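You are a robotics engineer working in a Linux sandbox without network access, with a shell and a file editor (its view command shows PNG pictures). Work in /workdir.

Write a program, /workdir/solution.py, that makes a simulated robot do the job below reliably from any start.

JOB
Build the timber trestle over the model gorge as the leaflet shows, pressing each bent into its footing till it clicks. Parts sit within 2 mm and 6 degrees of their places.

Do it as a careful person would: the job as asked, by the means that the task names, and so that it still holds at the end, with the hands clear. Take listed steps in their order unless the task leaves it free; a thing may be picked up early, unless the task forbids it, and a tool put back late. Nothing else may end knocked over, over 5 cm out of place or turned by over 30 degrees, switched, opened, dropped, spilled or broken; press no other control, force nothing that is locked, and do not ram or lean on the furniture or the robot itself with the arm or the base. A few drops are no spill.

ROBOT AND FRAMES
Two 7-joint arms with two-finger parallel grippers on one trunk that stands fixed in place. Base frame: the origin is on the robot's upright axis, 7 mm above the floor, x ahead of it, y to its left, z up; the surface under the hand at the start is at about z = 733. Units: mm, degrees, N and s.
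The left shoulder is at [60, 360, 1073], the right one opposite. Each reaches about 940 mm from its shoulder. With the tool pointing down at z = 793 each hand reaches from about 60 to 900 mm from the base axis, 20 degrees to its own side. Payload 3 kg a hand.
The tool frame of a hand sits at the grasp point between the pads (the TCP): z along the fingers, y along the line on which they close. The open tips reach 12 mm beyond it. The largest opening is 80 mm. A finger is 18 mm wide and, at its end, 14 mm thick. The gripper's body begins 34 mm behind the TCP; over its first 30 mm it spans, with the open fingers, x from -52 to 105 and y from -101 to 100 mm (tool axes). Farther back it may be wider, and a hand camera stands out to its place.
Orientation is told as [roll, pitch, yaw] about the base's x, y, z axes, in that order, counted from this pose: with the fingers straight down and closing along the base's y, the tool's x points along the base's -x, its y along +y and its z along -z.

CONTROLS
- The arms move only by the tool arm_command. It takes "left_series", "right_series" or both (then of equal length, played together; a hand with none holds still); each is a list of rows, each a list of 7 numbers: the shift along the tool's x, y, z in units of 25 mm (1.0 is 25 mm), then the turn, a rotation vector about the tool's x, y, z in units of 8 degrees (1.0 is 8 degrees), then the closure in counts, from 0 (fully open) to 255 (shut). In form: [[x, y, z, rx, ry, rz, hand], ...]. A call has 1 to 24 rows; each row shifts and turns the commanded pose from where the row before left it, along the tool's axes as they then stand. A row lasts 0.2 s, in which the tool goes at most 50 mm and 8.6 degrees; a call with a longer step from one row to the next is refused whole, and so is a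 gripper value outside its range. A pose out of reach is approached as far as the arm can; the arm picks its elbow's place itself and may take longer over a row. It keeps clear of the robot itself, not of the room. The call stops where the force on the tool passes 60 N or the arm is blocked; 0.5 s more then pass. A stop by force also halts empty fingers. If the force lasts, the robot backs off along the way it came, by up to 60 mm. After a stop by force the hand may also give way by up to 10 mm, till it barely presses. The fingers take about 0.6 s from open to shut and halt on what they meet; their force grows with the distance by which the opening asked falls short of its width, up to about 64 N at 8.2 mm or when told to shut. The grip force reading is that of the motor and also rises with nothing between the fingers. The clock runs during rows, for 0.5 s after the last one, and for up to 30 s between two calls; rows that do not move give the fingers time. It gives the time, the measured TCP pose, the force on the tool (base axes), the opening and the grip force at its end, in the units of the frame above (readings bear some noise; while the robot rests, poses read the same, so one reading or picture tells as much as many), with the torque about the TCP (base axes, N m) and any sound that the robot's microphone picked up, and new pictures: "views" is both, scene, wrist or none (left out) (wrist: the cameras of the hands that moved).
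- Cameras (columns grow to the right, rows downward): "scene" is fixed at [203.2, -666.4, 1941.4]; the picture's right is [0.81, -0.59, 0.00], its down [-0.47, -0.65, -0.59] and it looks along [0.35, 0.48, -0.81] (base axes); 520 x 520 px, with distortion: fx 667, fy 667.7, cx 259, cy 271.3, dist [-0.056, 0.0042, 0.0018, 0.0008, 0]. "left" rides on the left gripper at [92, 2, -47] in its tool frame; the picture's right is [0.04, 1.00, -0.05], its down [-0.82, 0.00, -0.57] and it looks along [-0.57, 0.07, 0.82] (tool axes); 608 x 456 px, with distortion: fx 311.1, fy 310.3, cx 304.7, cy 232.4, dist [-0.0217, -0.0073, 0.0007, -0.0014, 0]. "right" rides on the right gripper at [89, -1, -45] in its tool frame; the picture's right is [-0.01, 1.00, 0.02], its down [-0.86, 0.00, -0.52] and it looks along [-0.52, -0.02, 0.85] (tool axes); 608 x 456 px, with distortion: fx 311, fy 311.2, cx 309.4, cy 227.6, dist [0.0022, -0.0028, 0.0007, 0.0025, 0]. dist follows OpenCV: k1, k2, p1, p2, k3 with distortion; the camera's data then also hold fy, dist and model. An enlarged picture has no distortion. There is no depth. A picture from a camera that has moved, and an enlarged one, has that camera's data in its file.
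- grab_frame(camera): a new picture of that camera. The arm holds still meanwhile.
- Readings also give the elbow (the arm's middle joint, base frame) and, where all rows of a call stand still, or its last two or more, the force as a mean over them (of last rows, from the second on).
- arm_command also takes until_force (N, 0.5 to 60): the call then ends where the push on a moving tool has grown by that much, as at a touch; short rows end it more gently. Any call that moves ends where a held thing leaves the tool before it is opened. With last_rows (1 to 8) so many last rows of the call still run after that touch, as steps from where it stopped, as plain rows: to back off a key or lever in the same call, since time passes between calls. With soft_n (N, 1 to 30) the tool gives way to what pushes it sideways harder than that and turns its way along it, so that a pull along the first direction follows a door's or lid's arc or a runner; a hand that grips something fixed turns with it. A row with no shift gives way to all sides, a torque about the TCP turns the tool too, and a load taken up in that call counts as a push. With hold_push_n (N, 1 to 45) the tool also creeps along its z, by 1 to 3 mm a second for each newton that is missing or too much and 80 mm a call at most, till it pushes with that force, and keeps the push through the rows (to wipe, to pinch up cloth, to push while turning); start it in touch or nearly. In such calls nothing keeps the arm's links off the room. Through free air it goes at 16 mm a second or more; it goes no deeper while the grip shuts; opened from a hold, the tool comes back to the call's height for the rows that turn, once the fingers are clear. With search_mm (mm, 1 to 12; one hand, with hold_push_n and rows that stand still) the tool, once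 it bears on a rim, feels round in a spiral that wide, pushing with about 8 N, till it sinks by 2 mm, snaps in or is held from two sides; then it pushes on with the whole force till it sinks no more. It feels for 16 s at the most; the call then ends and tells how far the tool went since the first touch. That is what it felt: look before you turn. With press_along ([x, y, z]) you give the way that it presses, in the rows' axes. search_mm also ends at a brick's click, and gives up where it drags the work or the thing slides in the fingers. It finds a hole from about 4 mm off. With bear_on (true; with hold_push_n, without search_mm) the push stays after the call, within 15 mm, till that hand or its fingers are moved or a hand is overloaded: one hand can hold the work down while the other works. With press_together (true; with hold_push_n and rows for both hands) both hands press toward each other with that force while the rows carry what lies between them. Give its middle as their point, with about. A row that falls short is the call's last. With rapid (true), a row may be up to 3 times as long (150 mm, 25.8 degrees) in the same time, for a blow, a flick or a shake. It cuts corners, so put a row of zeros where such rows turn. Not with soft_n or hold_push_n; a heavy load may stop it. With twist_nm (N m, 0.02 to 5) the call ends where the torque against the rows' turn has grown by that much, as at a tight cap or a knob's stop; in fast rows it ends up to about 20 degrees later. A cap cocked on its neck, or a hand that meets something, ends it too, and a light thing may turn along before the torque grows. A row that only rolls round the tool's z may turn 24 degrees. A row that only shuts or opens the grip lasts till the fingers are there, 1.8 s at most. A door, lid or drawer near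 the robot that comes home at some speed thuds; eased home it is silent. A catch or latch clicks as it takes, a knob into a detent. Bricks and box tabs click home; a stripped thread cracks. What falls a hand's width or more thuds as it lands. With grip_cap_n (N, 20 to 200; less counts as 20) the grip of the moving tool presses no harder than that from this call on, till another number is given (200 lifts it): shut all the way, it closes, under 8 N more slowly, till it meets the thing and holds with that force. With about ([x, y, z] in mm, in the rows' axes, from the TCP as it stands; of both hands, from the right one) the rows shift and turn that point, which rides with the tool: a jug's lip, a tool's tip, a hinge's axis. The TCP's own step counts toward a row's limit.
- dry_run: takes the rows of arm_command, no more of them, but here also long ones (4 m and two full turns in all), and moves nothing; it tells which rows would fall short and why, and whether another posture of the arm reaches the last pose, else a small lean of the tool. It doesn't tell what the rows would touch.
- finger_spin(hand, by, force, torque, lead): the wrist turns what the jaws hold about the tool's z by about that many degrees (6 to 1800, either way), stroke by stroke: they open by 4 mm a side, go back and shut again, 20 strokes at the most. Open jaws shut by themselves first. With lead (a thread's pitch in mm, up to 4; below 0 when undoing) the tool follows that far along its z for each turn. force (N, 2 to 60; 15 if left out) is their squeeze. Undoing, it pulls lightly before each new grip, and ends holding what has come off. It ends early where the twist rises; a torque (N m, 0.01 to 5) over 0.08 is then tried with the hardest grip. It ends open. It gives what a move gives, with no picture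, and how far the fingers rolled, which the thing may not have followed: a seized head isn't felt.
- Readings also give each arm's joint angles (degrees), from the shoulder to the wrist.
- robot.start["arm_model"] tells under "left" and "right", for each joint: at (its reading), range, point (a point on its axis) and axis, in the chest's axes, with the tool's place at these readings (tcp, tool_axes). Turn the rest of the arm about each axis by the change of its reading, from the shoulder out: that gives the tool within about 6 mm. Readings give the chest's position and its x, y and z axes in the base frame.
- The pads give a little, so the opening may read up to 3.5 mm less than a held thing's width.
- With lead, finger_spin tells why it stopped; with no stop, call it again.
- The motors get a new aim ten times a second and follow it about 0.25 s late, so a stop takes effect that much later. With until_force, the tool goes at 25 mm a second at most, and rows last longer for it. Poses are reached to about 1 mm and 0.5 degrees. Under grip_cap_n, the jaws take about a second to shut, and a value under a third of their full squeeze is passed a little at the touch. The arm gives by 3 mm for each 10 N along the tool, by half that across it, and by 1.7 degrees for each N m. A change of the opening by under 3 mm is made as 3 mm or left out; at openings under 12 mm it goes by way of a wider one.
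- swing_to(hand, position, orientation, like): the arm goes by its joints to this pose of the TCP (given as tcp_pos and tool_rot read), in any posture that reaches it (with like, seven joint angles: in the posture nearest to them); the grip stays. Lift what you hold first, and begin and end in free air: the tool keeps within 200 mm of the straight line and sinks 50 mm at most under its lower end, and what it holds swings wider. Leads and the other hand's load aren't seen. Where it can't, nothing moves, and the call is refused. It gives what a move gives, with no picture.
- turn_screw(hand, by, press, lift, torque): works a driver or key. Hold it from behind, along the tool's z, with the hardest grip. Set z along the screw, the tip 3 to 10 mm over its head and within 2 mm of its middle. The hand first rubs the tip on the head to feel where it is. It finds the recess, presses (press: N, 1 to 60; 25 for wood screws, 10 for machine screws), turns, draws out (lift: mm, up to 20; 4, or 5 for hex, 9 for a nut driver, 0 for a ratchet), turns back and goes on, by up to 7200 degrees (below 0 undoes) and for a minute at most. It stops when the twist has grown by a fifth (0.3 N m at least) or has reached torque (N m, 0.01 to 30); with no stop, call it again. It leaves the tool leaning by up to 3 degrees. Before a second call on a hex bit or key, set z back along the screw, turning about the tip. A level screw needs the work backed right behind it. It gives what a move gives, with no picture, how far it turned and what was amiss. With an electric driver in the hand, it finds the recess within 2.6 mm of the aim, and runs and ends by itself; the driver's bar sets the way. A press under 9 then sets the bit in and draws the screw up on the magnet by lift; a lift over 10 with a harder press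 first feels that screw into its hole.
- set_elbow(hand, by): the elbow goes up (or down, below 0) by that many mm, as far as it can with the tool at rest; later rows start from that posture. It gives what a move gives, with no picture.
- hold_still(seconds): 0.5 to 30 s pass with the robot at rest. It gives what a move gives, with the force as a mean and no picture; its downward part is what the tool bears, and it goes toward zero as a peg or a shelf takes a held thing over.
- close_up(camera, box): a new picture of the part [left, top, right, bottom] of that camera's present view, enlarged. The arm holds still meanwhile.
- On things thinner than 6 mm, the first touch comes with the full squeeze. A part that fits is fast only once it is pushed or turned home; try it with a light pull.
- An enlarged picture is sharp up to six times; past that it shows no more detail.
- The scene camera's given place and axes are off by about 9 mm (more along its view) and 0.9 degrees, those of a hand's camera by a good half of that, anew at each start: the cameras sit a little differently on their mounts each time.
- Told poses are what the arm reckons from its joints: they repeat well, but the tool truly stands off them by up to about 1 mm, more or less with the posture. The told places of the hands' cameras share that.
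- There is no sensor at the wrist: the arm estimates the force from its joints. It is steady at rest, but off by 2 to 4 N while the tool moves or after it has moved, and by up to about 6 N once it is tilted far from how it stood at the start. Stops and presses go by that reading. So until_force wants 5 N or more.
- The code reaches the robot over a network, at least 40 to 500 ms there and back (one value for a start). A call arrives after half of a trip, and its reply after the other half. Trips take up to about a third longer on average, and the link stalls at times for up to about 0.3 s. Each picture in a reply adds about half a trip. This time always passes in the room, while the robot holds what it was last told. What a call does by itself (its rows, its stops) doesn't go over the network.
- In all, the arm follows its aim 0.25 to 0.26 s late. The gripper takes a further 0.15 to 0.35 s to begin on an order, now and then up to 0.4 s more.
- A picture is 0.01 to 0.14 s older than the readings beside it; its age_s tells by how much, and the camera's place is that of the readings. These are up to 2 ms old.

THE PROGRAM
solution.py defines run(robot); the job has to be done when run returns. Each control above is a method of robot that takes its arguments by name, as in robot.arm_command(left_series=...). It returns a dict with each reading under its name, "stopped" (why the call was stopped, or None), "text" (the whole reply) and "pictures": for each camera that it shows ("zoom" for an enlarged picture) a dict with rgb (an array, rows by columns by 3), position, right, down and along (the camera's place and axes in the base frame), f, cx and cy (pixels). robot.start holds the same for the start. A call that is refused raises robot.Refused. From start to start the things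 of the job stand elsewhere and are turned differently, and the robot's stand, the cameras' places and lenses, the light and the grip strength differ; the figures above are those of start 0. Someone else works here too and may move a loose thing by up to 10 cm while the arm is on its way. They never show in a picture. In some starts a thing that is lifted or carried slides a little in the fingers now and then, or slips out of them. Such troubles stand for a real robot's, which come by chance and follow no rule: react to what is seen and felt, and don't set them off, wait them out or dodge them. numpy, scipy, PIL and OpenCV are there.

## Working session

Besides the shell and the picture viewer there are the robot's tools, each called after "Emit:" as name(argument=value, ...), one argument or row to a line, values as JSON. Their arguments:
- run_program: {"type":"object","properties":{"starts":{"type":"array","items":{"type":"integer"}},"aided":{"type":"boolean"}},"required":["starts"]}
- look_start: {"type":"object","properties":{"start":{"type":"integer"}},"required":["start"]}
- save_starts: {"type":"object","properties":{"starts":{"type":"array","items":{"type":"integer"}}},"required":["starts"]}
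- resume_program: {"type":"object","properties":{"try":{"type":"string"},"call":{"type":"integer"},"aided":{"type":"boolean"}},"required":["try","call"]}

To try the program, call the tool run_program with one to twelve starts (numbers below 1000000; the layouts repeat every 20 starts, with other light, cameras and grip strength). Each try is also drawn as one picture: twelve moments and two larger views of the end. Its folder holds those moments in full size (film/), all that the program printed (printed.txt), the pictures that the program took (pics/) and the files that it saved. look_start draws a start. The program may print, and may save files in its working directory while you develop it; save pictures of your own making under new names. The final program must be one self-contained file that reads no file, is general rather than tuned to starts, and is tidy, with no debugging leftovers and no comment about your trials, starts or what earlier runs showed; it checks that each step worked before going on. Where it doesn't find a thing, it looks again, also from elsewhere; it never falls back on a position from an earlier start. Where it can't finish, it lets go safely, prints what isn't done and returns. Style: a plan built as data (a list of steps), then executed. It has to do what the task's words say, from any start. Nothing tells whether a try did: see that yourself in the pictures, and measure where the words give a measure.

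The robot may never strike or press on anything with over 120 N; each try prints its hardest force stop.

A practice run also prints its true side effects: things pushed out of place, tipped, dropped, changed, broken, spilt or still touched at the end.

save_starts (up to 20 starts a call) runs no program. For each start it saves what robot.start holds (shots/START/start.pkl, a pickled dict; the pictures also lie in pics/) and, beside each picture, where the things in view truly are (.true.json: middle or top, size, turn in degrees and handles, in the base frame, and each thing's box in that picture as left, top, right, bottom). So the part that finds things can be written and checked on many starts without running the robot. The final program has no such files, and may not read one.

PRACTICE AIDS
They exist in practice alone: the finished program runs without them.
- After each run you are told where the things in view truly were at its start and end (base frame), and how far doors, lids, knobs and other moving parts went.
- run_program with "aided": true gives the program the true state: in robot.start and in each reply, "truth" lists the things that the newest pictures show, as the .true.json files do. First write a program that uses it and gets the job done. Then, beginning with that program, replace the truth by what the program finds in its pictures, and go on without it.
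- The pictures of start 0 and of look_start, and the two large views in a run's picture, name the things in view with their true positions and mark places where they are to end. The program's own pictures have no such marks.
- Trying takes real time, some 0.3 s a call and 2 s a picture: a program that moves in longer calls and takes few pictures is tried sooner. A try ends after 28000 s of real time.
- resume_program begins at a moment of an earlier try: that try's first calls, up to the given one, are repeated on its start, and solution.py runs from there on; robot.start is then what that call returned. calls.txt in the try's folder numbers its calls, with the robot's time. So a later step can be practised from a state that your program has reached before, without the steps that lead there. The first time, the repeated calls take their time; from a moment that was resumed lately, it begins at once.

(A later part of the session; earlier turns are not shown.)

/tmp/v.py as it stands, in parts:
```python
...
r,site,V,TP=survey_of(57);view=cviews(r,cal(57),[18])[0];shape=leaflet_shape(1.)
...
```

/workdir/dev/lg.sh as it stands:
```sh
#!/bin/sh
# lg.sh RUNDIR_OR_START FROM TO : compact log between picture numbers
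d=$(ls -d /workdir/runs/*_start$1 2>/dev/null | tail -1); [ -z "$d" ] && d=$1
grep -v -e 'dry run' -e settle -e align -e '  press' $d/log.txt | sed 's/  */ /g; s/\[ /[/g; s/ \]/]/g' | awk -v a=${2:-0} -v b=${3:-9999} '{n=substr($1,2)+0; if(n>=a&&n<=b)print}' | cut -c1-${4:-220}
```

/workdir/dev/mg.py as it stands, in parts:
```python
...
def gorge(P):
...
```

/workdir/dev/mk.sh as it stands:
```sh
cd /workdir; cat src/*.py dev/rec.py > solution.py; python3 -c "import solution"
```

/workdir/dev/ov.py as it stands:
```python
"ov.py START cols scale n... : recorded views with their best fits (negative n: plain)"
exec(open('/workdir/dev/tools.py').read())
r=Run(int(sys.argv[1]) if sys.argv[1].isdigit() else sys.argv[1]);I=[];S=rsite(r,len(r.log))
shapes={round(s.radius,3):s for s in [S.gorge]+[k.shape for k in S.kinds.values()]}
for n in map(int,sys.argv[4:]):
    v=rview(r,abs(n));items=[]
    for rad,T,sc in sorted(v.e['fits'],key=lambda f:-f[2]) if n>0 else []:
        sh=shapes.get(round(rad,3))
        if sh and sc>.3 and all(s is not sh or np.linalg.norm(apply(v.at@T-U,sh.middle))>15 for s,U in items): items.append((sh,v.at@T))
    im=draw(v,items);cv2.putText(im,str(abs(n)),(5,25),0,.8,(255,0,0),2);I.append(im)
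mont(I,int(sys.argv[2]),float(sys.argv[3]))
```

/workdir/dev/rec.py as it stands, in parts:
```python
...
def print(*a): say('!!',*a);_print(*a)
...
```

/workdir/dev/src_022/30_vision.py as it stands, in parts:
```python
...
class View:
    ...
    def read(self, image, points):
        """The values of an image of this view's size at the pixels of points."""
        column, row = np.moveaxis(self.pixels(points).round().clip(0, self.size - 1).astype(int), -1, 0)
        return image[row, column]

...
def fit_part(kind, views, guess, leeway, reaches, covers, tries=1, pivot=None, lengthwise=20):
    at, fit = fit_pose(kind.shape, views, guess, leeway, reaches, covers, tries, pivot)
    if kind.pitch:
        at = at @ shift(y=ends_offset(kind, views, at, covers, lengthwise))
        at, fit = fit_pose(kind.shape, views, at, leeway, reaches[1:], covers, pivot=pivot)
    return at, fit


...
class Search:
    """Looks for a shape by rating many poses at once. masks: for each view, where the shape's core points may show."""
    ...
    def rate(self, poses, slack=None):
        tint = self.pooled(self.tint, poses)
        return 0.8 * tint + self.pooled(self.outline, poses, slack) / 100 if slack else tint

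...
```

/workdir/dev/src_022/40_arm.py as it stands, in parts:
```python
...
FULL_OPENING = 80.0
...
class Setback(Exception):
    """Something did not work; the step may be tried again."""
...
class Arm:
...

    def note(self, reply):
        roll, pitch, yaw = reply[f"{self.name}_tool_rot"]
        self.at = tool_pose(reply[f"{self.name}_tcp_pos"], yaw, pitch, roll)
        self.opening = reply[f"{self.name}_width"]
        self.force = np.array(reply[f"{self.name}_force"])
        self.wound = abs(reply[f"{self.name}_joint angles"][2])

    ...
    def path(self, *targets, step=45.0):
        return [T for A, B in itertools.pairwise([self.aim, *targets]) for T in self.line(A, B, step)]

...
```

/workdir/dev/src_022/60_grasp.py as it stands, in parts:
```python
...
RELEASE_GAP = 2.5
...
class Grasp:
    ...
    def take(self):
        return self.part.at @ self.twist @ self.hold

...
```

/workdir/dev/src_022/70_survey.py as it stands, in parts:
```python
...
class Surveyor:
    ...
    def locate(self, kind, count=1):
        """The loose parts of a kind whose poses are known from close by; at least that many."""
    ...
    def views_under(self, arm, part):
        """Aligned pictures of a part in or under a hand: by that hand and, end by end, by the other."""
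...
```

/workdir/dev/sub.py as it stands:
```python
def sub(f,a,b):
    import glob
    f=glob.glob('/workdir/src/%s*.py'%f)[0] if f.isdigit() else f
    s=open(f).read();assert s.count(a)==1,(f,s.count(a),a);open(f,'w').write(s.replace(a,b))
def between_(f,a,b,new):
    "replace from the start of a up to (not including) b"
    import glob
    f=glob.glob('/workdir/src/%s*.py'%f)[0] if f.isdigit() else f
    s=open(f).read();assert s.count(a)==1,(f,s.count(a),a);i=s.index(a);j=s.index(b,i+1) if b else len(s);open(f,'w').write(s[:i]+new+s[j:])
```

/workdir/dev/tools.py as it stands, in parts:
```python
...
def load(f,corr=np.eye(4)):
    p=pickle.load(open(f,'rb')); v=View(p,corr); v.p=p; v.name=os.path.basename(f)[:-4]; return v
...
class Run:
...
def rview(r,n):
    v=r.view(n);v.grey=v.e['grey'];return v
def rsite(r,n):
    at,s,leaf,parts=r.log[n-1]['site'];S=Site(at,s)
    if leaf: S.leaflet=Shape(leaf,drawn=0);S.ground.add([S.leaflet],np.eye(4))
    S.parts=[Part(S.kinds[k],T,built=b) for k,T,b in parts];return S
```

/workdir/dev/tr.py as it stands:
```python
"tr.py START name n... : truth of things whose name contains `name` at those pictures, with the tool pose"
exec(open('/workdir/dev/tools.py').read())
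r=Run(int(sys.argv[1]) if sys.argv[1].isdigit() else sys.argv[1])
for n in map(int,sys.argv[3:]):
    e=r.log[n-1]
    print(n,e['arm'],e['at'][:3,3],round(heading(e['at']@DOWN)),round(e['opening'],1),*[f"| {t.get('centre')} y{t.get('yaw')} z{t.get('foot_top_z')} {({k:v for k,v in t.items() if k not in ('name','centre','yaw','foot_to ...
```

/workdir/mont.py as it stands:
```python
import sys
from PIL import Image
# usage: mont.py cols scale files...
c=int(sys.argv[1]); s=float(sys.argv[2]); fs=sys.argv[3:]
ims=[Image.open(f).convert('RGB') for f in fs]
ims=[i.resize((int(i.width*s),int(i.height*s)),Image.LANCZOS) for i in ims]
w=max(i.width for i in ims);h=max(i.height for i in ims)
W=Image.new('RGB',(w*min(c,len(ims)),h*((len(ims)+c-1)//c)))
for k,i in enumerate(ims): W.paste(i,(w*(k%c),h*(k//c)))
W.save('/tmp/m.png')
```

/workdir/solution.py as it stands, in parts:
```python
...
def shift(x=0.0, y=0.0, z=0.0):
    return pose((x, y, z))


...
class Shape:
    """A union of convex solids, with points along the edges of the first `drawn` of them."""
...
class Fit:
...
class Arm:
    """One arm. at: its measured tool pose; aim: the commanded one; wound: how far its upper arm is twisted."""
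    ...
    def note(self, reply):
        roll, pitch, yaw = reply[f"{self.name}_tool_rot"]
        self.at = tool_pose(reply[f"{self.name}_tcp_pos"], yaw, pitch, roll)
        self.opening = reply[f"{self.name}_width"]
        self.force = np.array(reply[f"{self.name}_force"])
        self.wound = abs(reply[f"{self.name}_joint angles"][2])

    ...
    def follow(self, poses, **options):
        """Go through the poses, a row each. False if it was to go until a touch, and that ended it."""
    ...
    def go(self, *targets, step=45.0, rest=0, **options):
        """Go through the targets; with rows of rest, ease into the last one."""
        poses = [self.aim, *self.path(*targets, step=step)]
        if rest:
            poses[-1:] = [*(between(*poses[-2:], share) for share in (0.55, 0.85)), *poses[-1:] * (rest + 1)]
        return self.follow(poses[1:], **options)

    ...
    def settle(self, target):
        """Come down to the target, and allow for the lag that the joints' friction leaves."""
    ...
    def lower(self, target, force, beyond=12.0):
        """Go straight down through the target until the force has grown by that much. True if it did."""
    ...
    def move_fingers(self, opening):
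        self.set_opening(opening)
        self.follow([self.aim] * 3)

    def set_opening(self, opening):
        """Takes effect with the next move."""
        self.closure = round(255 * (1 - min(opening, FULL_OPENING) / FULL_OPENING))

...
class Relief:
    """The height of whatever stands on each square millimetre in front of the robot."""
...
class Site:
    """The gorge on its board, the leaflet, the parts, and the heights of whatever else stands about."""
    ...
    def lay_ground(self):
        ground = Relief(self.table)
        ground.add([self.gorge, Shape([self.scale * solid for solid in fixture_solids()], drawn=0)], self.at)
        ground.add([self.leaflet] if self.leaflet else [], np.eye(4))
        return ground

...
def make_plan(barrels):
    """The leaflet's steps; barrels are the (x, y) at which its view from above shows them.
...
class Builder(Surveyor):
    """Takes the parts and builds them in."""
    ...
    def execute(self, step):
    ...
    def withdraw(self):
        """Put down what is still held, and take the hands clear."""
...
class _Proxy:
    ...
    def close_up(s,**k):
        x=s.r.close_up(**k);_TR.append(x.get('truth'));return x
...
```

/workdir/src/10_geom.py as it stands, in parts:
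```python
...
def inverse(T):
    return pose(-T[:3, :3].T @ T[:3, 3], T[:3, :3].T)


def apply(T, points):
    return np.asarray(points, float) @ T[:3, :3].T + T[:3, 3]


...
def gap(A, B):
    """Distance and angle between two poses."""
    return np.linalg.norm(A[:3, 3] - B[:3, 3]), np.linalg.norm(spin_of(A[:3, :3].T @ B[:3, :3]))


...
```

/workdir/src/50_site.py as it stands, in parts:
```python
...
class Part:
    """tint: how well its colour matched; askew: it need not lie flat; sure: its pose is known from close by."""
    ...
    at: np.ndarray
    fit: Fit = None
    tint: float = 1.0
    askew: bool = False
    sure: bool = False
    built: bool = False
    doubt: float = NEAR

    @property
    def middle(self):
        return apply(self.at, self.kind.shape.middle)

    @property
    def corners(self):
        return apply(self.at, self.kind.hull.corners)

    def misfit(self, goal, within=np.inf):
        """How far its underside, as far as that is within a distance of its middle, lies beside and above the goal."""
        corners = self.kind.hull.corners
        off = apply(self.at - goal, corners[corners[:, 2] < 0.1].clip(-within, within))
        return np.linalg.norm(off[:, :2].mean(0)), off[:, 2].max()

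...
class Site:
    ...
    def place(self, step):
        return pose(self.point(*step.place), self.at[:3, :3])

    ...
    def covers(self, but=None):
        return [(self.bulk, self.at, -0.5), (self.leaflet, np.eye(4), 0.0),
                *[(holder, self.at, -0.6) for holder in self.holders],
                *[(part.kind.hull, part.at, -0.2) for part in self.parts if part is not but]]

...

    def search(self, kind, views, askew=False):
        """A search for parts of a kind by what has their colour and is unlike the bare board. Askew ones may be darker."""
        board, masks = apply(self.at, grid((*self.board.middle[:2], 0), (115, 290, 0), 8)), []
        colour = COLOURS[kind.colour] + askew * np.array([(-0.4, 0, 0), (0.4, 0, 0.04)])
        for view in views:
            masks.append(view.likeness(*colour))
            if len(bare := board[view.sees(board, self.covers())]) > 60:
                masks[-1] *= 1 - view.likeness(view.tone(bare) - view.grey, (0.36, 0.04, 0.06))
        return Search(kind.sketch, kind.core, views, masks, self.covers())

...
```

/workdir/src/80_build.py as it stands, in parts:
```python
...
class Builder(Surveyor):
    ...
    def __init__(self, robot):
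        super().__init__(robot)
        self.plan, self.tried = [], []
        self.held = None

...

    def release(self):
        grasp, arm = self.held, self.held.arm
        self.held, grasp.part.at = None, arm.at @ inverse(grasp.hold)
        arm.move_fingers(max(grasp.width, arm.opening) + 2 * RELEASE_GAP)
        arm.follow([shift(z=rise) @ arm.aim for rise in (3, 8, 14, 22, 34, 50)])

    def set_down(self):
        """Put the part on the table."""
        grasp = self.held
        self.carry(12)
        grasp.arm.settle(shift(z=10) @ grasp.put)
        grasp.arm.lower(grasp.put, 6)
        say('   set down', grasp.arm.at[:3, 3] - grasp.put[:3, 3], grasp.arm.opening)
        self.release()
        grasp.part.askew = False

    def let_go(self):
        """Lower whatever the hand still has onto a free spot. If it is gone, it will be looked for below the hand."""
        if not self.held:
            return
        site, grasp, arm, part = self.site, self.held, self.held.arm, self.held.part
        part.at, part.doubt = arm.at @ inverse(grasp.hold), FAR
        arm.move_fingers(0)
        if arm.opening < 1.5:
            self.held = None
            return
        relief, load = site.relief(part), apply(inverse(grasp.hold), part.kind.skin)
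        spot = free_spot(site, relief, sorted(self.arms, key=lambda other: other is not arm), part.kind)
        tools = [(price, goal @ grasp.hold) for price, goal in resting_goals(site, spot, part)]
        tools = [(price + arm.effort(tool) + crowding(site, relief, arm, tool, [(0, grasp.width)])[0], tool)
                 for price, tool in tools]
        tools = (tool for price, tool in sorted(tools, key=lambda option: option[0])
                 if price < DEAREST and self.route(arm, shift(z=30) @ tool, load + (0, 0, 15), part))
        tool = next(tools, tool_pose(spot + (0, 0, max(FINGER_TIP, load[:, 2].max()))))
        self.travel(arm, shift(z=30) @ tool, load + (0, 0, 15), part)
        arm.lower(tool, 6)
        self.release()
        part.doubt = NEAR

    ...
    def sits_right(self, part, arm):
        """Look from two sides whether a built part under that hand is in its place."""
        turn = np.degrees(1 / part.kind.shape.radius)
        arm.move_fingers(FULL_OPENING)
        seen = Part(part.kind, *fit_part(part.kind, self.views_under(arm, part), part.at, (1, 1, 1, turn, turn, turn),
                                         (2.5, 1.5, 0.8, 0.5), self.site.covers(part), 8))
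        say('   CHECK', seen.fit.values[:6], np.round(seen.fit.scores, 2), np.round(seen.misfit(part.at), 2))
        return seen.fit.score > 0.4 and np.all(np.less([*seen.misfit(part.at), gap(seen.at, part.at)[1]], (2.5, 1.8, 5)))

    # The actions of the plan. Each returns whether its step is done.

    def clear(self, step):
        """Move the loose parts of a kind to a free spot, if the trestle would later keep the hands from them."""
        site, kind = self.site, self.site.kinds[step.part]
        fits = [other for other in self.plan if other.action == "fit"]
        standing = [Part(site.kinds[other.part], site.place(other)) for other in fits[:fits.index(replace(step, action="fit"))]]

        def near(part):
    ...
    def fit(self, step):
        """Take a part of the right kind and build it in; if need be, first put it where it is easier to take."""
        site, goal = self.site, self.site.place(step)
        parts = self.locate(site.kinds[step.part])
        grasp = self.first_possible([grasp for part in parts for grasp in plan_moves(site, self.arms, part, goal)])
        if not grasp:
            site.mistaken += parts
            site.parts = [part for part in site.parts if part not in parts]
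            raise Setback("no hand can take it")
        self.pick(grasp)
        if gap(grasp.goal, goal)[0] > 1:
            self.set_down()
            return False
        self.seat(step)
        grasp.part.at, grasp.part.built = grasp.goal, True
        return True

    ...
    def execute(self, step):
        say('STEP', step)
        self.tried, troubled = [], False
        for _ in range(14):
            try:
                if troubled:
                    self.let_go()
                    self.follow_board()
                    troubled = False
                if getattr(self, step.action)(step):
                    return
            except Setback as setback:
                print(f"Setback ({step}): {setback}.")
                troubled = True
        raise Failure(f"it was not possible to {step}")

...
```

View /workdir/runs/023_start85/film.png

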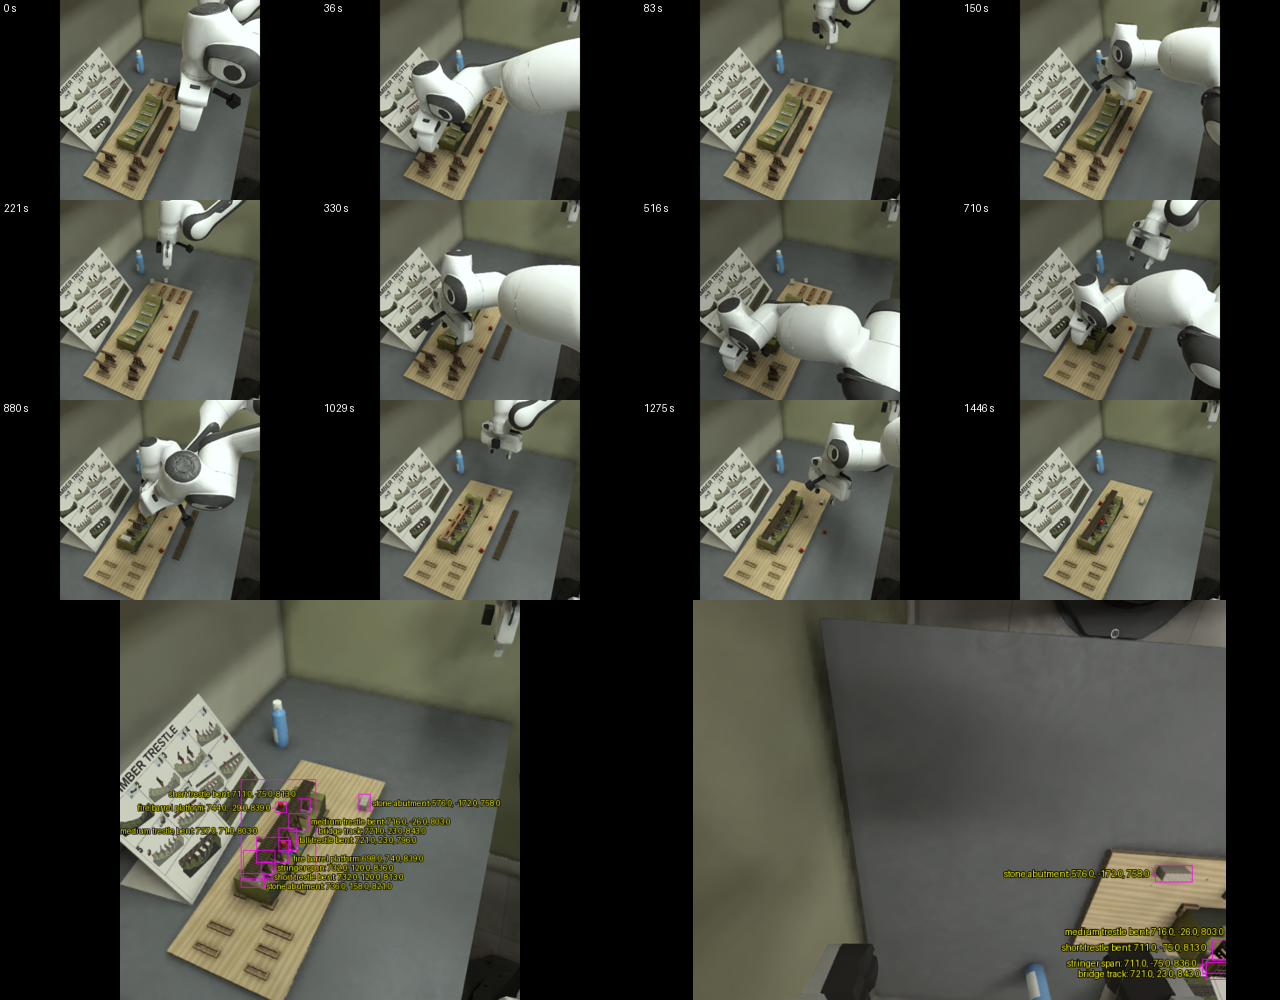

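```bash
cd /workdir && sh dev/lg.sh 82 100 140 250 | grep -v -e unwind -e watcher; python3 dev/ov.py 82 4 0.6 106 107 108 109 110 111 -112 -114
```

```text
[100 847] CHECK [-0.55 0.13 0.65 0.11 0.14 -0.27] [0.58 0.78] [0.59 0.72]
[100 847] STEP fit the stringer on the left
[100 854] GRASP stringer right 15 from [543. -246. 762.] 0 [-0. -0. 88.] [0. -0. 88.] 26 12 to [668. 89. 839.] 0
[101 858] pregrasp 50 [0.35 0.21 0.31 0.07 0.01 -0.06] 0.96
[101 862] closed [0.07 0.24 0.05] 24.4 25.6 [-0.2 -0.4 1.]
[103 875] in hand [-0.45 0.61 -0.22] [0.12 0.16 -0.05] [0.82 0.87] [622, 596] off [-0.27 1.2 17.22] [-0.03 -0.17 0.3]
[105 880] in hand [-0.16 -0.18 -0.02] [-0.03 0. -0.05] [0.85 0.86] [624, 598] off [-0.07 0.54 5.82] [-0.04 -0.16 0.33]
[105 883] touch [0.1 0.77 0.87] [-0.1 -0.09 -0.16] [-1.1 -0.3 0.5] 0
[107 886] in hand [0.04 -0.1 0.17] [0.09 0.05 0.04] [0.84 0.9] [612, 554] off [0.28 0.36 0.32] [-0.1 -0.23 -0.2]
[107 889] STEP check the stringer on the left
[109 895] CHECK [-2.4 0.39 1.92 -0.19 -2.24 2.11] [0.48 0.7] [2.2 2.54]
[111 904] CHECK [-2.29 0.31 1.92 -0.14 -7.37 2.15] [0.84 0.88] [1.57 3.64]
[111 904] !! Setback (check the stringer on the left): it does not sit right.
[113 911] board [0.07 -0.35 -0. -0. 0. -0.06] 0.9
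[113 912] GRASP stringer right 17 from [600. -249. 761.] 0 [-0. -0. 88.] [-0. 0. 88.] 26 12 to [668. 89. 839.] 0
[114 915] pregrasp 50 [0.22 -0.09 0.24 0.02 0.03 0.] 0.93
[114 921] closed [0.01 -0.22 -0.58] 24.4 25.6 [-0.6 -0.9 1.1]
[116 935] in hand [-0.55 0.39 -0.75] [0.06 0.14 -0.55] [0.91 0.89] [591, 597] off [-1.29 0.14 17.55] [-0.05 -0.17 0.94]
[118 949] in hand [0.21 -0.17 0.31] [-0.13 -1.2 0.17] [0.91 0.83] [587, 559] off [1.26 0.5 11.41] [2.17 -0.32 -0.05]
[120 966] in hand [0.43 0.32 -0.16] [0.64 -2.58 0.21] [0.92 0.76] [587, 527] off [0.87 0.52 11.37] [2.24 -1.01 -0.36]
[120 981] ** MOVE right stopped in row 7 (right hand): the force on the tool passed its limit at 61 N (the readings are from after the stop); the commanded pose is now the measured one [668.8 64.3 862.1] [667.04 64.29 859.32] [-3.62 0.75 87.39] [-2.9
[120 981] !! Setback (check the stringer on the left): stopped in row 7 (right hand): the force on the tool passed its limit at 61 N (the readings are from after the stop); the commanded pose is now the measured one.
[122 1008] board [0.12 -0.14 0. -0. 0. -0.05] 0.89
[122 1008] GRASP stringer right 17 from [657. -251. 761.] 0 [-0. -0. 88.] [-0. 0. 88.] 26 12 to [668. 89. 839.] 0
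[123 1011] pregrasp 50 [-0.08 -0.15 0.28 0.04 0.02 0.03] 0.94
[123 1014] closed [-0.18 0.29 0.47] 24.8 25.6 [-0.3 -1.5 1.8]
[125 1027] in hand [-0.32 0.25 -0.14] [-0.13 0. -0.07] [0.93 0.82] [596, 578] off [-1.54 -0.36 17.23] [0.08 0.09 0.28]
[127 1041] in hand [0.38 0.26 -0.52] [-0.09 -2.09 -0.23] [0.92 0.81] [588, 537] off [0.25 0.61 11.31] [2.48 -0.08 0.14]
[127 1041] !! Setback (check the stringer on the left): it has slid too far in the fingers.
[127 1061] ** MOVE right None [418.6 -256.1 779.9] [421.51 -254.44 786.11] [-2.11 -0.12 87.26] [-0.5 -0.6 1.3] 24.8 [19.3, 14.4, -4.2, 157.9, -12.4, 9.3, -59.6] []
[129 1071] board [0.2 0.09 -0. -0. 0. -0.13] 0.9
[132 1083] found strin[442, 229, 748]L0:0.90
[132 1087] GRASP stringer right 15 from [442. 229. 748.] 0 [-0. -0. 87.] [0. -0. 88.] 26 12 to [668. 89. 839.] 0
[133 1091] pregrasp 50 [0.31 0.14 0.25 0.05 0.02 -0.05] 0.93
[133 1095] closed [-0.22 -0.08 -0.5] 24.4 25.6 [-0.4 -0.9 0.5]
[135 1104] in hand [-0.12 0.34 -0.18] [-0.24 0.33 -0.3] [0.83 0.92] [626, 594] off [-1.18 0.28 17.25] [-0.02 -0. 0.44]
[137 1117] in hand [0.42 0.33 -0.03] [-0.24 -1.67 -0.06] [0.8 0.85] [621, 558] off [0.29 0.76 11.27] [1.97 -0.07 0.2]
[137 1117] !! Setback (check the stringer on the left): it has slid too far in the fingers.
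[137 1139] ** MOVE right None [440.7 202.7 769.6] [441.68 205.84 787.53] [-1.36 -0.41 87.2] [-0.4 -0.8 2.2] 24.0 [31.0, 53.8, 29.9, 90.2, -35.3, 48.2, -10.8] []
[139 1150] board [0.05 -0.04 0. -0. -0. -0.1] 0.89
```

View /tmp/m.png

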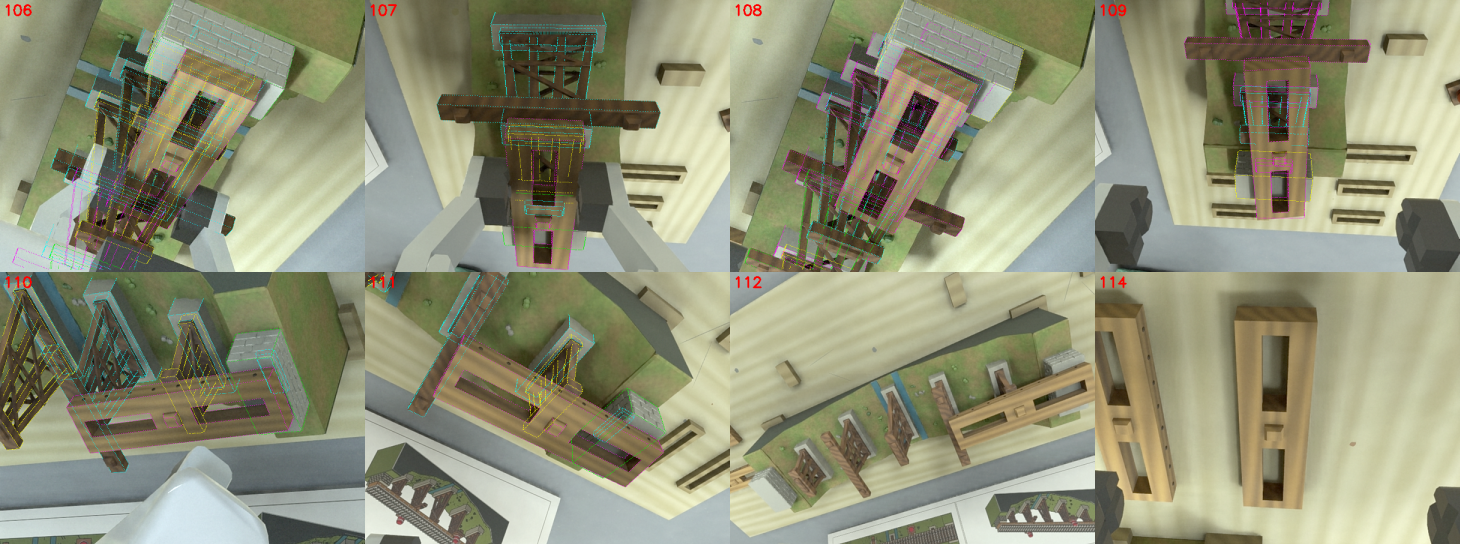

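```bash
cd /workdir; python3 dev/tr.py 82 stringer 107 108 109 111 | sed 's/| \[[56][0-9][0-9].0, -2[^|]*//g'; for d in runs/020_* runs/022_* runs/023_*; do [ -f $d/log.txt ] && cat $d/log.txt; done | python3 -c "
import sys,re,collections,numpy as np
D=collections.defaultdict(list)
for l in sys.stdin:
    if 'STEP' in l: st=l.split('the ')[1].split()[0]
    if 'CHECK' in l:
        m=re.findall(r'\[([^\]]*)\]',l);D[st].append((np.mean([float(x) for x in m[2].split()]),*[float(x) for x in m[3].split()]))
for k,v in D.items():
    v=np.array(v);print(k,len(v),'score',np.sort(v[:,0])[:9].round(2),'side',np.sort(v[:,1])[-9:].round(1),'high',np.sort(v[:,2])[-9:].round(1))
"; cat dev/p1.py; python3 - <<'E'
for d,n in (('85',104),('82',107),('85',163)):
    L=open(f'/workdir/runs/023_start{d}/calls.txt').read().splitlines()
    k=[i for i,l in enumerate(L) if 'close_up' in l][n-1];print(d,L[k:k+(6 if n<150 else 16)])
E
```

```text
107 right [666.94  63.96 854.16] 87 24.4 | [668.0, 89.0, 845.0] y-93.0 z[839.0, 851.0] {'tilt': 0}
108 left [ 667.61  313.93 1060.56] -69 79.6 | [666.0, 89.0, 847.0] y-90.0 z[839.0, 854.0] {'tilt': 8}
109 right [666.92  63.18 903.8 ] 87 80.0 | [666.0, 89.0, 847.0] y-90.0 z[839.0, 854.0] {'tilt': 8}
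111 right [667.79  88.96 915.23] 33 80.0 | [666.0, 89.0, 847.0] y-90.0 z[839.0, 854.0] {'tilt': 8}
abutment 54 score [0.49 0.57 0.62 0.62 0.62 0.62 0.62 0.63 0.64] side [0.5 0.5 0.6 0.6 0.6 0.7 0.8 1.2 1.4] high [0.8 0.8 0.8 0.9 0.9 0.9 0.9 1.  1. ]
stringer 80 score [0.59 0.72 0.72 0.72 0.73 0.75 0.76 0.76 0.76] side [0.4 0.5 0.5 0.6 0.6 0.7 0.8 1.6 2.2] high [0.6 0.6 0.6 0.7 0.8 0.9 1.  2.5 3.6]
track 51 score [0.32 0.32 0.57 0.58 0.58 0.59 0.6  0.61 0.63] side [ 1.   1.1  1.1  1.1  1.1  1.1  1.6  2.2 13.9] high [0.6 0.8 0.8 0.8 0.9 1.  1.  1.1 1.2]
platform 74 score [0.64 0.68 0.68 0.68 0.68 0.69 0.7  0.7  0.7 ] side [0.5 0.5 0.6 0.6 0.7 0.7 0.8 0.8 1. ] high [0.4 0.4 0.5 0.5 0.6 0.6 0.8 0.9 0.9]

np.set_printoptions(precision=1,suppress=True)
def say(*a): pass
def mk(robot,name):
    a=Arm.__new__(Arm);a.robot,a.name,a.clicks=robot,name,[];a.side=1 if name=='left' else -1;a.shoulder=np.array([60,360*a.side,1073.])
    a.note(robot.hold_still(seconds=.5));a.aim,a.closure=a.at,255;return a
def wiggle(arm,target,load,radius,n=24,turns=3):
    z=arm.at[2,3]-target[2,3]-load
    k=np.linspace(0,1,n)
    r=radius*np.minimum(np.minimum(k*1.6,1),(1-k)*8)
    arm.follow([shift(ri*np.cos(2*np.pi*turns*ki),ri*np.sin(2*np.pi*turns*ki),z)@target for ki,ri in zip(k,r)])
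def run(robot):
    arm=mk(robot,'left');goal=shift(.24,.44,-6.6)@arm.at
    rel=lambda:arm.at[:3,3]-goal[:3,3]
    for mode in ((2,1.5),(3,2),'search'):
        for off in ((.6,0),(1.5,0),(-2,0),(0,1.8),(0,-1.5),(1,-1)):
            t=shift(*off)@goal
            arm.settle(shift(z=6.5)@t);arm.lower(t,6);a=rel()
            if mode=='search':
                x=robot.arm_command(left_series=[[0,0,0,0,0,0,255]]*2,hold_push_n=9,search_mm=3);arm.note(x);arm.aim=arm.at;txt=str(x['stopped'])+str([l[:160] for l in x['text'].splitlines() if 'touch' in l or 'felt' in l])
            else: wiggle(arm,t,*mode);txt=''
            print(mode,off,a,'->',rel(),arm.force,len(arm.clicks),txt)
            arm.go(shift(z=7)@arm.aim,step=2)
    robot.close_up(camera='right',box=[200,150,400,300])
85 ['425 877.9 s close_up', '426 880.2 s arm_command', '427 882.2 s arm_command', '428 884.4 s arm_command', '429 884.7 s close_up', '430 885.2 s close_up']
82 ['444 795.9 s close_up', '445 798.0 s arm_command', '446 799.8 s arm_command', '447 801.6 s arm_command', '448 801.8 s close_up', '449 801.9 s close_up']
85 ['607 1209.6 s close_up', '608 1212.4 s arm_command', '609 1214.6 s arm_command', '610 1217.2 s arm_command', '611 1219.0 s arm_command', '612 1220.6 s arm_command', '613 1220.9 s dry_run', '614 1224.9 s arm_command', '615 1225.3 s dry_run', '616 1229.7 s arm_command', '617 1231.1 s arm_command', '618 1231.5 s dry_run', '619 1231.8 s dry_run', '620 1235.8 s arm_command', '621 1236.2 s dry_run', '622 1240.6 s arm_command']
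```

```bash
cd /workdir && cat > dev/p2.py <<'E'

np.set_printoptions(precision=1,suppress=True)
def say(*a): pass
def mk(robot,name):
    a=Arm.__new__(Arm);a.robot,a.name,a.clicks=robot,name,[];a.side=1 if name=='left' else -1;a.shoulder=np.array([60,360*a.side,1073.])
    a.note(robot.hold_still(seconds=.5));a.aim,a.closure=a.at,255;return a
def run(robot):
    arm=mk(robot,'right');t=arm.aim
    def truth():
        x=robot.close_up(camera='right',box=[100,150,508,456])
        return [(q['centre'],q['tilt']) for q in x['truth'] if 'abutment' in q['name'] and q['centre'][1]<0][:1]
    for k in range(14):
        arm.move_fingers(24.6);o=arm.opening
        arm.follow([shift(z=rise) @ arm.aim for rise in (3, 8, 14, 22, 34, 50)])
        a=truth()
        arm.move_fingers(0)
        print(k,o,a,arm.opening)
        if arm.opening<3:
            arm.set_opening(31);arm.settle(shift(z=22)@t);arm.go(shift(z=-1)@t,step=4,rest=1,until_force=9);arm.move_fingers(0)
            arm.go(shift(z=14)@t,step=4)
        arm.settle(shift(z=6)@t);arm.lower(t,6);print('   ',arm.at[:3,3]-t[:3,3],arm.opening)
    arm.move_fingers(30);arm.go(shift(z=60)@t)
E
cat src/[1-4]*.py dev/p2.py > solution.py
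```

```text
(no output)
```

Emit:
resume_program(
  try="023_start85",
  call=425,
  aided=true,
)

```text
start 85: the program crashed; ended at 1077 s after 101 calls; force stops 0; side effects: the hand isn't clear of tr abutment0; picture: runs/024_start85/film.png
truly, at the start (base frame, mm): stone abutment middle [704.0, -316.0, 743.0], turned 20.0 degrees; fire barrel platform middle [590.0, 9.0, 757.0], turned 7.0 degrees; stone abutment middle [774.0, -273.0, 757.0], turned 15.0 degrees; fire barrel platform middle [596.0, 131.0, 757.0], turned -120.0 degrees; stringer span middle [586.0, -204.0, 754.0], turned -96.0 degrees; stringer span middle [643.0, -210.0, 754.0], turned -96.0 degrees; stringer span middle [699.0, -217.0, 754.0], turned -96.0 degrees; bridge track middle [640.0, 32.0, 760.0], turned -96.0 degrees; short trestle bent middle [664.0, 282.0, 768.0], turned 97.0 degrees; medium trestle bent middle [785.0, 232.0, 778.0], turned 86.0 degrees; tall trestle bent middle [663.0, 221.0, 785.0], turned 84.0 degrees; medium trestle bent middle [791.0, 277.0, 778.0], turned 77.0 degrees; short trestle bent middle [674.0, 250.0, 768.0], turned 77.0 degrees; model gorge middle [722.0, 23.0, 782.0], turned -96.0 degrees; trestle board middle [700.0, 25.0, 745.0], turned -96.0 degrees; instant glue bottle middle [551.0, 485.0, 792.0], turned -102.0 degrees
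truly, at the end (base frame, mm): stone abutment middle [707.0, -113.0, 821.0], turned 84.0 degrees; fire barrel platform middle [590.0, 9.0, 757.0], turned 7.0 degrees; stone abutment middle [736.0, 157.0, 821.0], turned 84.0 degrees; fire barrel platform middle [596.0, 132.0, 757.0], turned -120.0 degrees; stringer span middle [586.0, -204.0, 754.0], turned -96.0 degrees; stringer span middle [643.0, -210.0, 754.0], turned -96.0 degrees; stringer span middle [699.0, -216.0, 754.0], turned -96.0 degrees; bridge track middle [514.0, 0.0, 738.0], turned -97.0 degrees; short trestle bent middle [732.0, 120.0, 813.0], turned 84.0 degrees; medium trestle bent middle [727.0, 71.0, 803.0], turned 84.0 degrees; tall trestle bent middle [721.0, 22.0, 796.0], turned 84.0 degrees; medium trestle bent middle [716.0, -26.0, 803.0], turned 84.0 degrees; short trestle bent middle [711.0, -75.0, 813.0], turned 83.0 degrees; model gorge middle [721.0, 22.0, 782.0], turned -96.0 degrees; trestle board middle [700.0, 25.0, 745.0], turned -96.0 degrees; trestle leaflet middle [960.0, 8.0, 864.0], turned -90.0 degrees
0 23.8 [([707.0, -111.0, 872.0], 5)] 19.1
    [0.5 0.7 0.2] 19.1
1 24.1 [([706.0, -113.0, 821.0], 0)] 0.0
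    [-0.2  0.3 -1.8] 19.1
2 24.1 [([707.0, -113.0, 821.0], 0)] 0.0
    [-0.4  0.  -0.9] 19.1
3 24.1 [([706.0, -113.0, 821.0], 0)] 0.0
    [-0.6  0.1 -1.2] 19.1
4 24.1 [([707.0, -112.0, 821.0], 0)] 0.0
    [-0.6  0.  -0.1] 19.1
5 24.1 [([706.0, -113.0, 821.0], 0)] 0.0
    [ 0.1 -0.4 -0.7] 19.1
6 24.1 [([706.0, -113.0, 821.0], 0)] 0.0
    [-0.2  0.2 -1. ] 19.1
7 24.1 [([706.0, -112.0, 821.0], 0)] 0.0
    [ 0.  -0.4 -0.7] 19.1
8 24.1 [([707.0, -113.0, 821.0], 0)] 0.0
    [-0.2  0.1 -1.3] 19.1
9 24.1 [([706.0, -112.0, 821.0], 0)] 0.0
Traceback (most recent call last):
  File "solution.py", line 1003, in run
    arm.go(shift(z=14)@t,step=4)
    ~~~~~~^^^^^^^^^^^^^^^^^^^^^^
  File "solution.py", line 898, in go
    return self.follow(poses[1:], **options)
           ~~~~~~~~~~~^^^^^^^^^^^^^^^^^^^^^^
  File "solution.py", line 890, in follow
    raise Setback(reply["stopped"] or f"the {self.name} arm fell short")
<run_path>.Setback: stopped in row 4 (right hand): the held thing left the tool; the commanded pose is now the measured one
```

```bash
cd /workdir && cat > /tmp/e.py <<'E'
exec(open('/workdir/dev/sub.py').read())
between_('80','    def release(self):','    def set_down','''    def release(self):
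        """Open the fingers and lift them off the part; then shut them, to feel that it has stayed behind."""
        grasp, arm, part = self.held, self.held.arm, self.held.part
        part.at = arm.at @ inverse(grasp.hold)
        clear = max(50, part.corners[:, 2].max() + 30 - arm.at[2, 3])
        arm.move_fingers(max(grasp.width, arm.opening) + 2 * RELEASE_GAP)
        arm.go(*[shift(z=rise) @ arm.aim for rise in (3, 8, 14, 22, 34, clear)])
        arm.move_fingers(0)
        if not arm.empty:
            raise Setback("it clings to a finger")
        self.held = None

''')
sub('80','        if arm.opening < 1.5:\n','        if arm.empty:\n')
sub('40','''    def note(self, reply):''','''    @property
    def empty(self):
        """Whether the fingers, told to shut, have met."""
        return self.opening < 1.5

    def note(self, reply):''')
sub('80','''        parts = self.locate(site.kinds[step.part])
''','''        parts = self.locate(kind, site.unbuilt(kind) if self.setbacks else 1)
        parts = [part for part in parts if site.over_gorge(part)] or parts
''')
sub('80','''        """Take a part of the right kind and build it in; if need be, first put it where it is easier to take."""
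        site, goal = self.site, self.site.place(step)
''','''        """Take a part of the right kind and build it in; if need be, first put it where it is easier to take.

        After a setback all loose ones are looked for, and one that has come to lie on the gorge is taken first.
        """
        site, kind, goal = self.site, self.site.kinds[step.part], self.site.place(step)
''')
sub('80','''        self.plan, self.tried = [], []
''','''        self.plan, self.tried, self.setbacks = [], [], 0
''')
sub('80','''        self.tried, troubled = [], False
''','''        self.tried, self.setbacks, troubled = [], 0, False
''')
sub('80','''                troubled = True
''','''                self.setbacks, troubled = self.setbacks + 1, True
''')
sub('50','''    def search(self, kind, views, askew=False):''','''    def unbuilt(self, kind):
        return kind.count - sum(part.kind is kind and part.built for part in self.parts)

    def over_gorge(self, part):
        return np.all(np.abs(apply(inverse(self.at), part.middle)[:2]) < self.gorge.high[:2] + 5)

    def search(self, kind, views, askew=False, but=None):''')
sub('50','return Search(kind.sketch, kind.core, views, masks, self.covers())','return Search(kind.sketch, kind.core, views, masks, self.covers(but))')
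between_('80','''        turn = np.degrees(1 / part.kind.shape.radius)
        arm.move_fingers(FULL_OPENING)''','''    # The actions of the plan''','''        site, kind, turn = self.site, part.kind, np.degrees(1 / part.kind.shape.radius)
        arm.move_fingers(FULL_OPENING)
        views = self.views_under(arm, part)
        at, fit = fit_part(kind, views, part.at, (1, 1, 1, turn, turn, turn), (2.5, 1.5, 0.8, 0.5), site.covers(part), 8)
        tint = site.search(kind, views, askew=True, but=part).rate(at[None])[0]
        say('   CHECK', fit.values[:6], np.round(fit.scores, 2), np.round(Part(kind, at).misfit(part.at), 2), round(tint, 2))
        return min(fit.score, tint) > 0.4 and np.all(np.less([*Part(kind, at).misfit(part.at), gap(at, part.at)[1]], (2.5, 1.8, 5)))

''')
E
python3 /tmp/e.py
cat > /tmp/t.py <<'E'
import os;os.environ['OMP_NUM_THREADS']=os.environ['OPENBLAS_NUM_THREADS']='1'
exec(open('/workdir/dev/tools.py').read())
import time,multiprocessing,re,collections;cv2.setNumThreads(1)
def job(d):
    r=Run(d);o=[]
    for l in open(d+'/log.txt'):
        if 'STEP' in l: st=l.split('the ',1)[1].strip()
        if 'CHECK' in l:
            n=int(l[1:4]);k=len(re.findall(r'\[([^\]]*)\]',l)[2].split())
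            S=rsite(r,n);V=[rview(r,j) for j in range(n-k+1,n+1)]
            y=lambda p:apply(inverse(S.at),p.middle)[1]
            p=[p for p in S.parts if p.built and st.startswith(p.kind.name) and (abs(y(p))<5 if 'middle' in st else y(p)>5 if 'left' in st else y(p)<-5)][0]
            o.append((p.kind.name,round(S.search(p.kind,V,True,p).rate(p.at[None])[0],2),d[-2:]+'/'+str(n)))
    return o
if __name__=='__main__':
    with multiprocessing.Pool(2) as P: R=sum(P.map(job,[os.path.dirname(f) for f in glob.glob('/workdir/runs/02[23]_*/log.txt')]),[])
    for k in {x[0] for x in R}: print(k,[(float(b),c) for a,b,c in sorted(x for x in R if x[0]==k)[:7]])
E
python3 /tmp/t.py
```

```text
track [(0.16, '66/226'), (0.23, '66/229'), (0.33, '73/149'), (0.47, '75/140'), (0.54, '71/197'), (0.59, '77/177'), (0.59, '85/194')]
platform [(0.23, '94/191'), (0.45, '77/179'), (0.46, '94/175'), (0.48, '94/196'), (0.52, '77/160'), (0.52, '77/174'), (0.68, '90/189')]
abutment [(0.0, '85/106'), (0.43, '79/89'), (0.54, '66/94'), (0.55, '64/113'), (0.58, '78/95'), (0.67, '86/86'), (0.67, '94/99')]
stringer [(0.85, '80/118'), (0.86, '80/127'), (0.87, '80/136'), (0.87, '81/112'), (0.87, '81/123'), (0.87, '81/132'), (0.89, '64/159')]
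```

```bash
cd /workdir && cat > /tmp/e.py <<'E'
exec(open('/workdir/dev/sub.py').read())
between_('80','''        say('   CHECK', fit.values''','''    # The actions of the plan''','''        misfit = [*Part(kind, at).misfit(part.at), gap(at, part.at)[1]]
        say('   CHECK', fit.values[:6], np.round(fit.scores, 2), np.round(misfit, 2), round(tint, 2))
        return fit.score > 0.45 and tint > 0.12 and np.all(np.less(misfit, (2.5, 1.8, 5)))

''')
E
python3 /tmp/e.py
cat > dev/rs.py <<'E'

# ---- resume harness: RS=(run dir, picture number whose site is restored, text of first step, number of steps, hook)
def _resume(robot):
    d,n,first,count,hook=RS
    L=_pk.load(open(f'/workdir/runs/{d}/log.pkl','rb'));V=L['views']
    st=dict(robot.hold_still(seconds=.5));st['chest position']=[0,0,1073];st['arm_model']={k:dict(point=[[60,360*s,0]]) for k,s in (('left',1),('right',-1))}
    st['pictures']={k:robot.grab_frame(camera=k)['pictures'][k] for k in ('left','right')}
    robot.start=st
    b=Builder(robot)
    for a in b.arms:
        e=[e for e in V[:n] if e['arm']==a.name][-1];a.correction,a.grey=e['correction'],e['grey'];a.set_opening(a.opening)
    b.busy={a for a in b.arms if gap(a.at,a.park)[0]>20}
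    at,s,leaf,parts=V[n-1]['site'];S=b.site=Site(at,s);S.leaflet=Shape(leaf,drawn=0);S.ground=S.lay_ground()
    S.parts=[Part(S.kinds[k],T,Fit(np.zeros(6),[.8],[500]),built=bu) for k,T,bu in parts]
    S.clutter=Relief(np.kron(L['clutter'].astype(np.float32),np.ones((3,3)))[:1100,:1500])
    plan=b.plan=make_plan([(-29,50),(29,-50)]);k=[str(p) for p in plan].index(first)
    try:
        if hook: hook(b)
        for step in plan[k:k+count]: b.execute(step)
        print('done')
    except (Setback,Failure) as f: print('FAILED',f)
    finally: b.withdraw()
_run=_resume
E
sh dev/mk.sh; cat dev/rs.py >> solution.py; echo "RS=('023_start82',108,'check the stringer on the left',3,None)" >> solution.py
```

```text
(no output)
```

Emit:
resume_program(
  try="023_start82",
  call=447,
  aided=true,
)

```text
start 82: the program ran to its end; ended at 970 s after 106 calls; force stops 0; side effects: none; picture: runs/025_start82/film.png
truly, at the start (base frame, mm): stone abutment middle [708.0, -310.0, 765.0], turned -70.0 degrees; fire barrel platform middle [538.0, 122.0, 766.0], turned -153.0 degrees; stone abutment middle [808.0, -241.0, 751.0], turned -136.0 degrees; fire barrel platform middle [497.0, 2.0, 752.0], turned -9.0 degrees; stringer span middle [542.0, -246.0, 762.0], turned -92.0 degrees; stringer span middle [600.0, -249.0, 762.0], turned -92.0 degrees; stringer span middle [657.0, -251.0, 762.0], turned -92.0 degrees; bridge track middle [581.0, -6.0, 769.0], turned -93.0 degrees; short trestle bent middle [595.0, 275.0, 777.0], turned -92.0 degrees; medium trestle bent middle [706.0, 221.0, 786.0], turned 88.0 degrees; tall trestle bent middle [599.0, 166.0, 793.0], turned 104.0 degrees; medium trestle bent middle [690.0, 256.0, 786.0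], turned 78.0 degrees; short trestle bent middle [599.0, 246.0, 777.0], turned 87.0 degrees; model gorge middle [663.0, -10.0, 791.0], turned -92.0 degrees; trestle board middle [642.0, -9.0, 753.0], turned -92.0 degrees
truly, at the end (base frame, mm): stone abutment middle [669.0, 127.0, 830.0], turned -94.0 degrees; fire barrel platform middle [538.0, 122.0, 766.0], turned -153.0 degrees; stone abutment middle [657.0, -147.0, 830.0], turned -93.0 degrees; fire barrel platform middle [497.0, 2.0, 752.0], turned -9.0 degrees; stringer span middle [668.0, 88.0, 845.0], turned -92.0 degrees; stringer span middle [663.0, -10.0, 845.0], turned -92.0 degrees; stringer span middle [657.0, -251.0, 762.0], turned -92.0 degrees; bridge track middle [431.0, 0.0, 747.0], turned -92.0 degrees; short trestle bent middle [668.0, 88.0, 822.0], turned -92.0 degrees; medium trestle bent middle [666.0, 39.0, 812.0], turned 87.0 degrees; tall trestle bent middle [663.0, -10.0, 805.0], turned 88.0 degrees; medium trestle bent middle [661.0, -59.0, 812.0], turned 87.0 degrees; short trestle bent middle [659.0, -109.0, 822.0], turned 88.0 degrees
Setback (check the stringer on the left): it does not sit right.
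done
```

```bash
cd /workdir && cat > solution.py <<'E'
def run(robot):
    print(robot.start['text'][:1500])
    for c in ('scene','left','right'): robot.grab_frame(camera=c)
E
```

```text
(no output)
```

Emit:
resume_program(
  try="023_start85",
  call=616,
)

```text
start 85: the program ran to its end; ended at 1231 s after 3 calls; force stops 1, the hardest at 60 N; side effects: tr barrel0 is still touched; picture: runs/026_start85/film.png
truly, at the start (base frame, mm): stone abutment middle [704.0, -316.0, 743.0], turned 20.0 degrees; fire barrel platform middle [590.0, 9.0, 757.0], turned 7.0 degrees; stone abutment middle [774.0, -273.0, 757.0], turned 15.0 degrees; fire barrel platform middle [596.0, 131.0, 757.0], turned -120.0 degrees; stringer span middle [586.0, -204.0, 754.0], turned -96.0 degrees; stringer span middle [643.0, -210.0, 754.0], turned -96.0 degrees; stringer span middle [699.0, -217.0, 754.0], turned -96.0 degrees; bridge track middle [640.0, 32.0, 760.0], turned -96.0 degrees; short trestle bent middle [664.0, 282.0, 768.0], turned 97.0 degrees; medium trestle bent middle [785.0, 232.0, 778.0], turned 86.0 degrees; tall trestle bent middle [663.0, 221.0, 785.0], turned 84.0 degrees; medium trestle bent middle [791.0, 277.0, 778.0], turned 77.0 degrees; short trestle bent middle [674.0, 250.0, 768.0], turned 77.0 degrees; model gorge middle [722.0, 23.0, 782.0], turned -96.0 degrees; trestle board middle [700.0, 25.0, 745.0], turned -96.0 degrees; instant glue bottle middle [551.0, 485.0, 792.0], turned -102.0 degrees
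truly, at the end (base frame, mm): stone abutment middle [576.0, -172.0, 758.0], turned -1.0 degrees; fire barrel platform middle [698.0, 74.0, 853.0], turned -7.0 degrees; stone abutment middle [736.0, 158.0, 821.0], turned 84.0 degrees; fire barrel platform middle [596.0, 131.0, 757.0], turned -120.0 degrees; stringer span middle [732.0, 120.0, 836.0], turned -96.0 degrees; stringer span middle [711.0, -75.0, 836.0], turned -97.0 degrees; stringer span middle [721.0, 22.0, 836.0], turned -96.0 degrees; bridge track middle [721.0, 23.0, 843.0], turned -96.0 degrees; short trestle bent middle [732.0, 120.0, 813.0], turned 84.0 degrees; medium trestle bent middle [727.0, 71.0, 803.0], turned 84.0 degrees; tall trestle bent middle [721.0, 23.0, 796.0], turned 84.0 degrees; medium trestle bent middle [716.0, -26.0, 803.0], turned 84.0 degrees; short trestle bent middle [711.0, -75.0, 813.0], turned 83.0 degrees; model gorge middle [721.0, 23.0, 782.0], turned -96.0 degrees; trestle board middle [700.0, 25.0, 745.0], turned -96.0 degrees; trestle leaflet middle [960.0, 8.0, 864.0], turned -90.0 degrees
time_s: 1229.7
left_tcp_pos: [694.2, 74.6, 863.4]
left_tool_rot: [-0.1, -0.1, -6.3]
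left_force: [0.1, 0.4, 1.2]
left_wrist_torque: [-0.08, 0.13, 0.06]
left_width: 11.3
left_finger_force: 21.1
left_joint angles: [19.9, 39.8, 5.1, 91.9, -4.2, 48.4, 20.3]
left_elbow: [307.0, 263.0, 1263.1]
right_tcp_pos: [694.6, -166.0, 1128.6]
right_tool_rot: [9.1, -20.9, 87.0]
right_force: [-1.4, 1.0, 0.6]
right_wrist_torque: [0.11, -0.19, 0.09]
right_width: 79.8
right_finger_force: 0.1
right_joint angles: [3.2, 22.0, 9.4, 81.6, 19.2, 81.0, -80.5]
right_elbow: [253.0, -336.0, 1335.9]
right joints allow a turn about the tool's z of: [200.0, -130.0]
the right wrist leant on something, up to 17 N
chest position: [-0.2, -0.1, 1073.1]
chest axes: [[1.0, 0.0, 0.0], [0.0, 1.0, 0.0], [0.0, 0.0, 1.0]]
stops so far: 1, the hardest at 60 N
stopped in row 18 (right hand): the force on the tool passed its limit at 60 N (the readings are from after the stop); the commanded pose is now the measured one
```

```bash
cd /workdir && ls runs/026_start85/pics runs/026_start85/film; python3 mont.py 3 1 runs/026_start85/pics/*scene.png $(ls runs/026_start85/film/* | tail -1); grep -l "leant" runs/*/log.txt
```

```text
runs/026_start85/film:
00_877s.png
01_924s.png
02_924s.png
03_974s.png
04_1029s.png
05_1085s.png
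06_1085s.png
07_1144s.png
08_1208s.png
09_1230s.png
10_1230s.png
11_1231s.png

runs/026_start85/pics:
675_scene.json
675_scene.png
676_left.json
676_left.png
677_right.json
677_right.png
```

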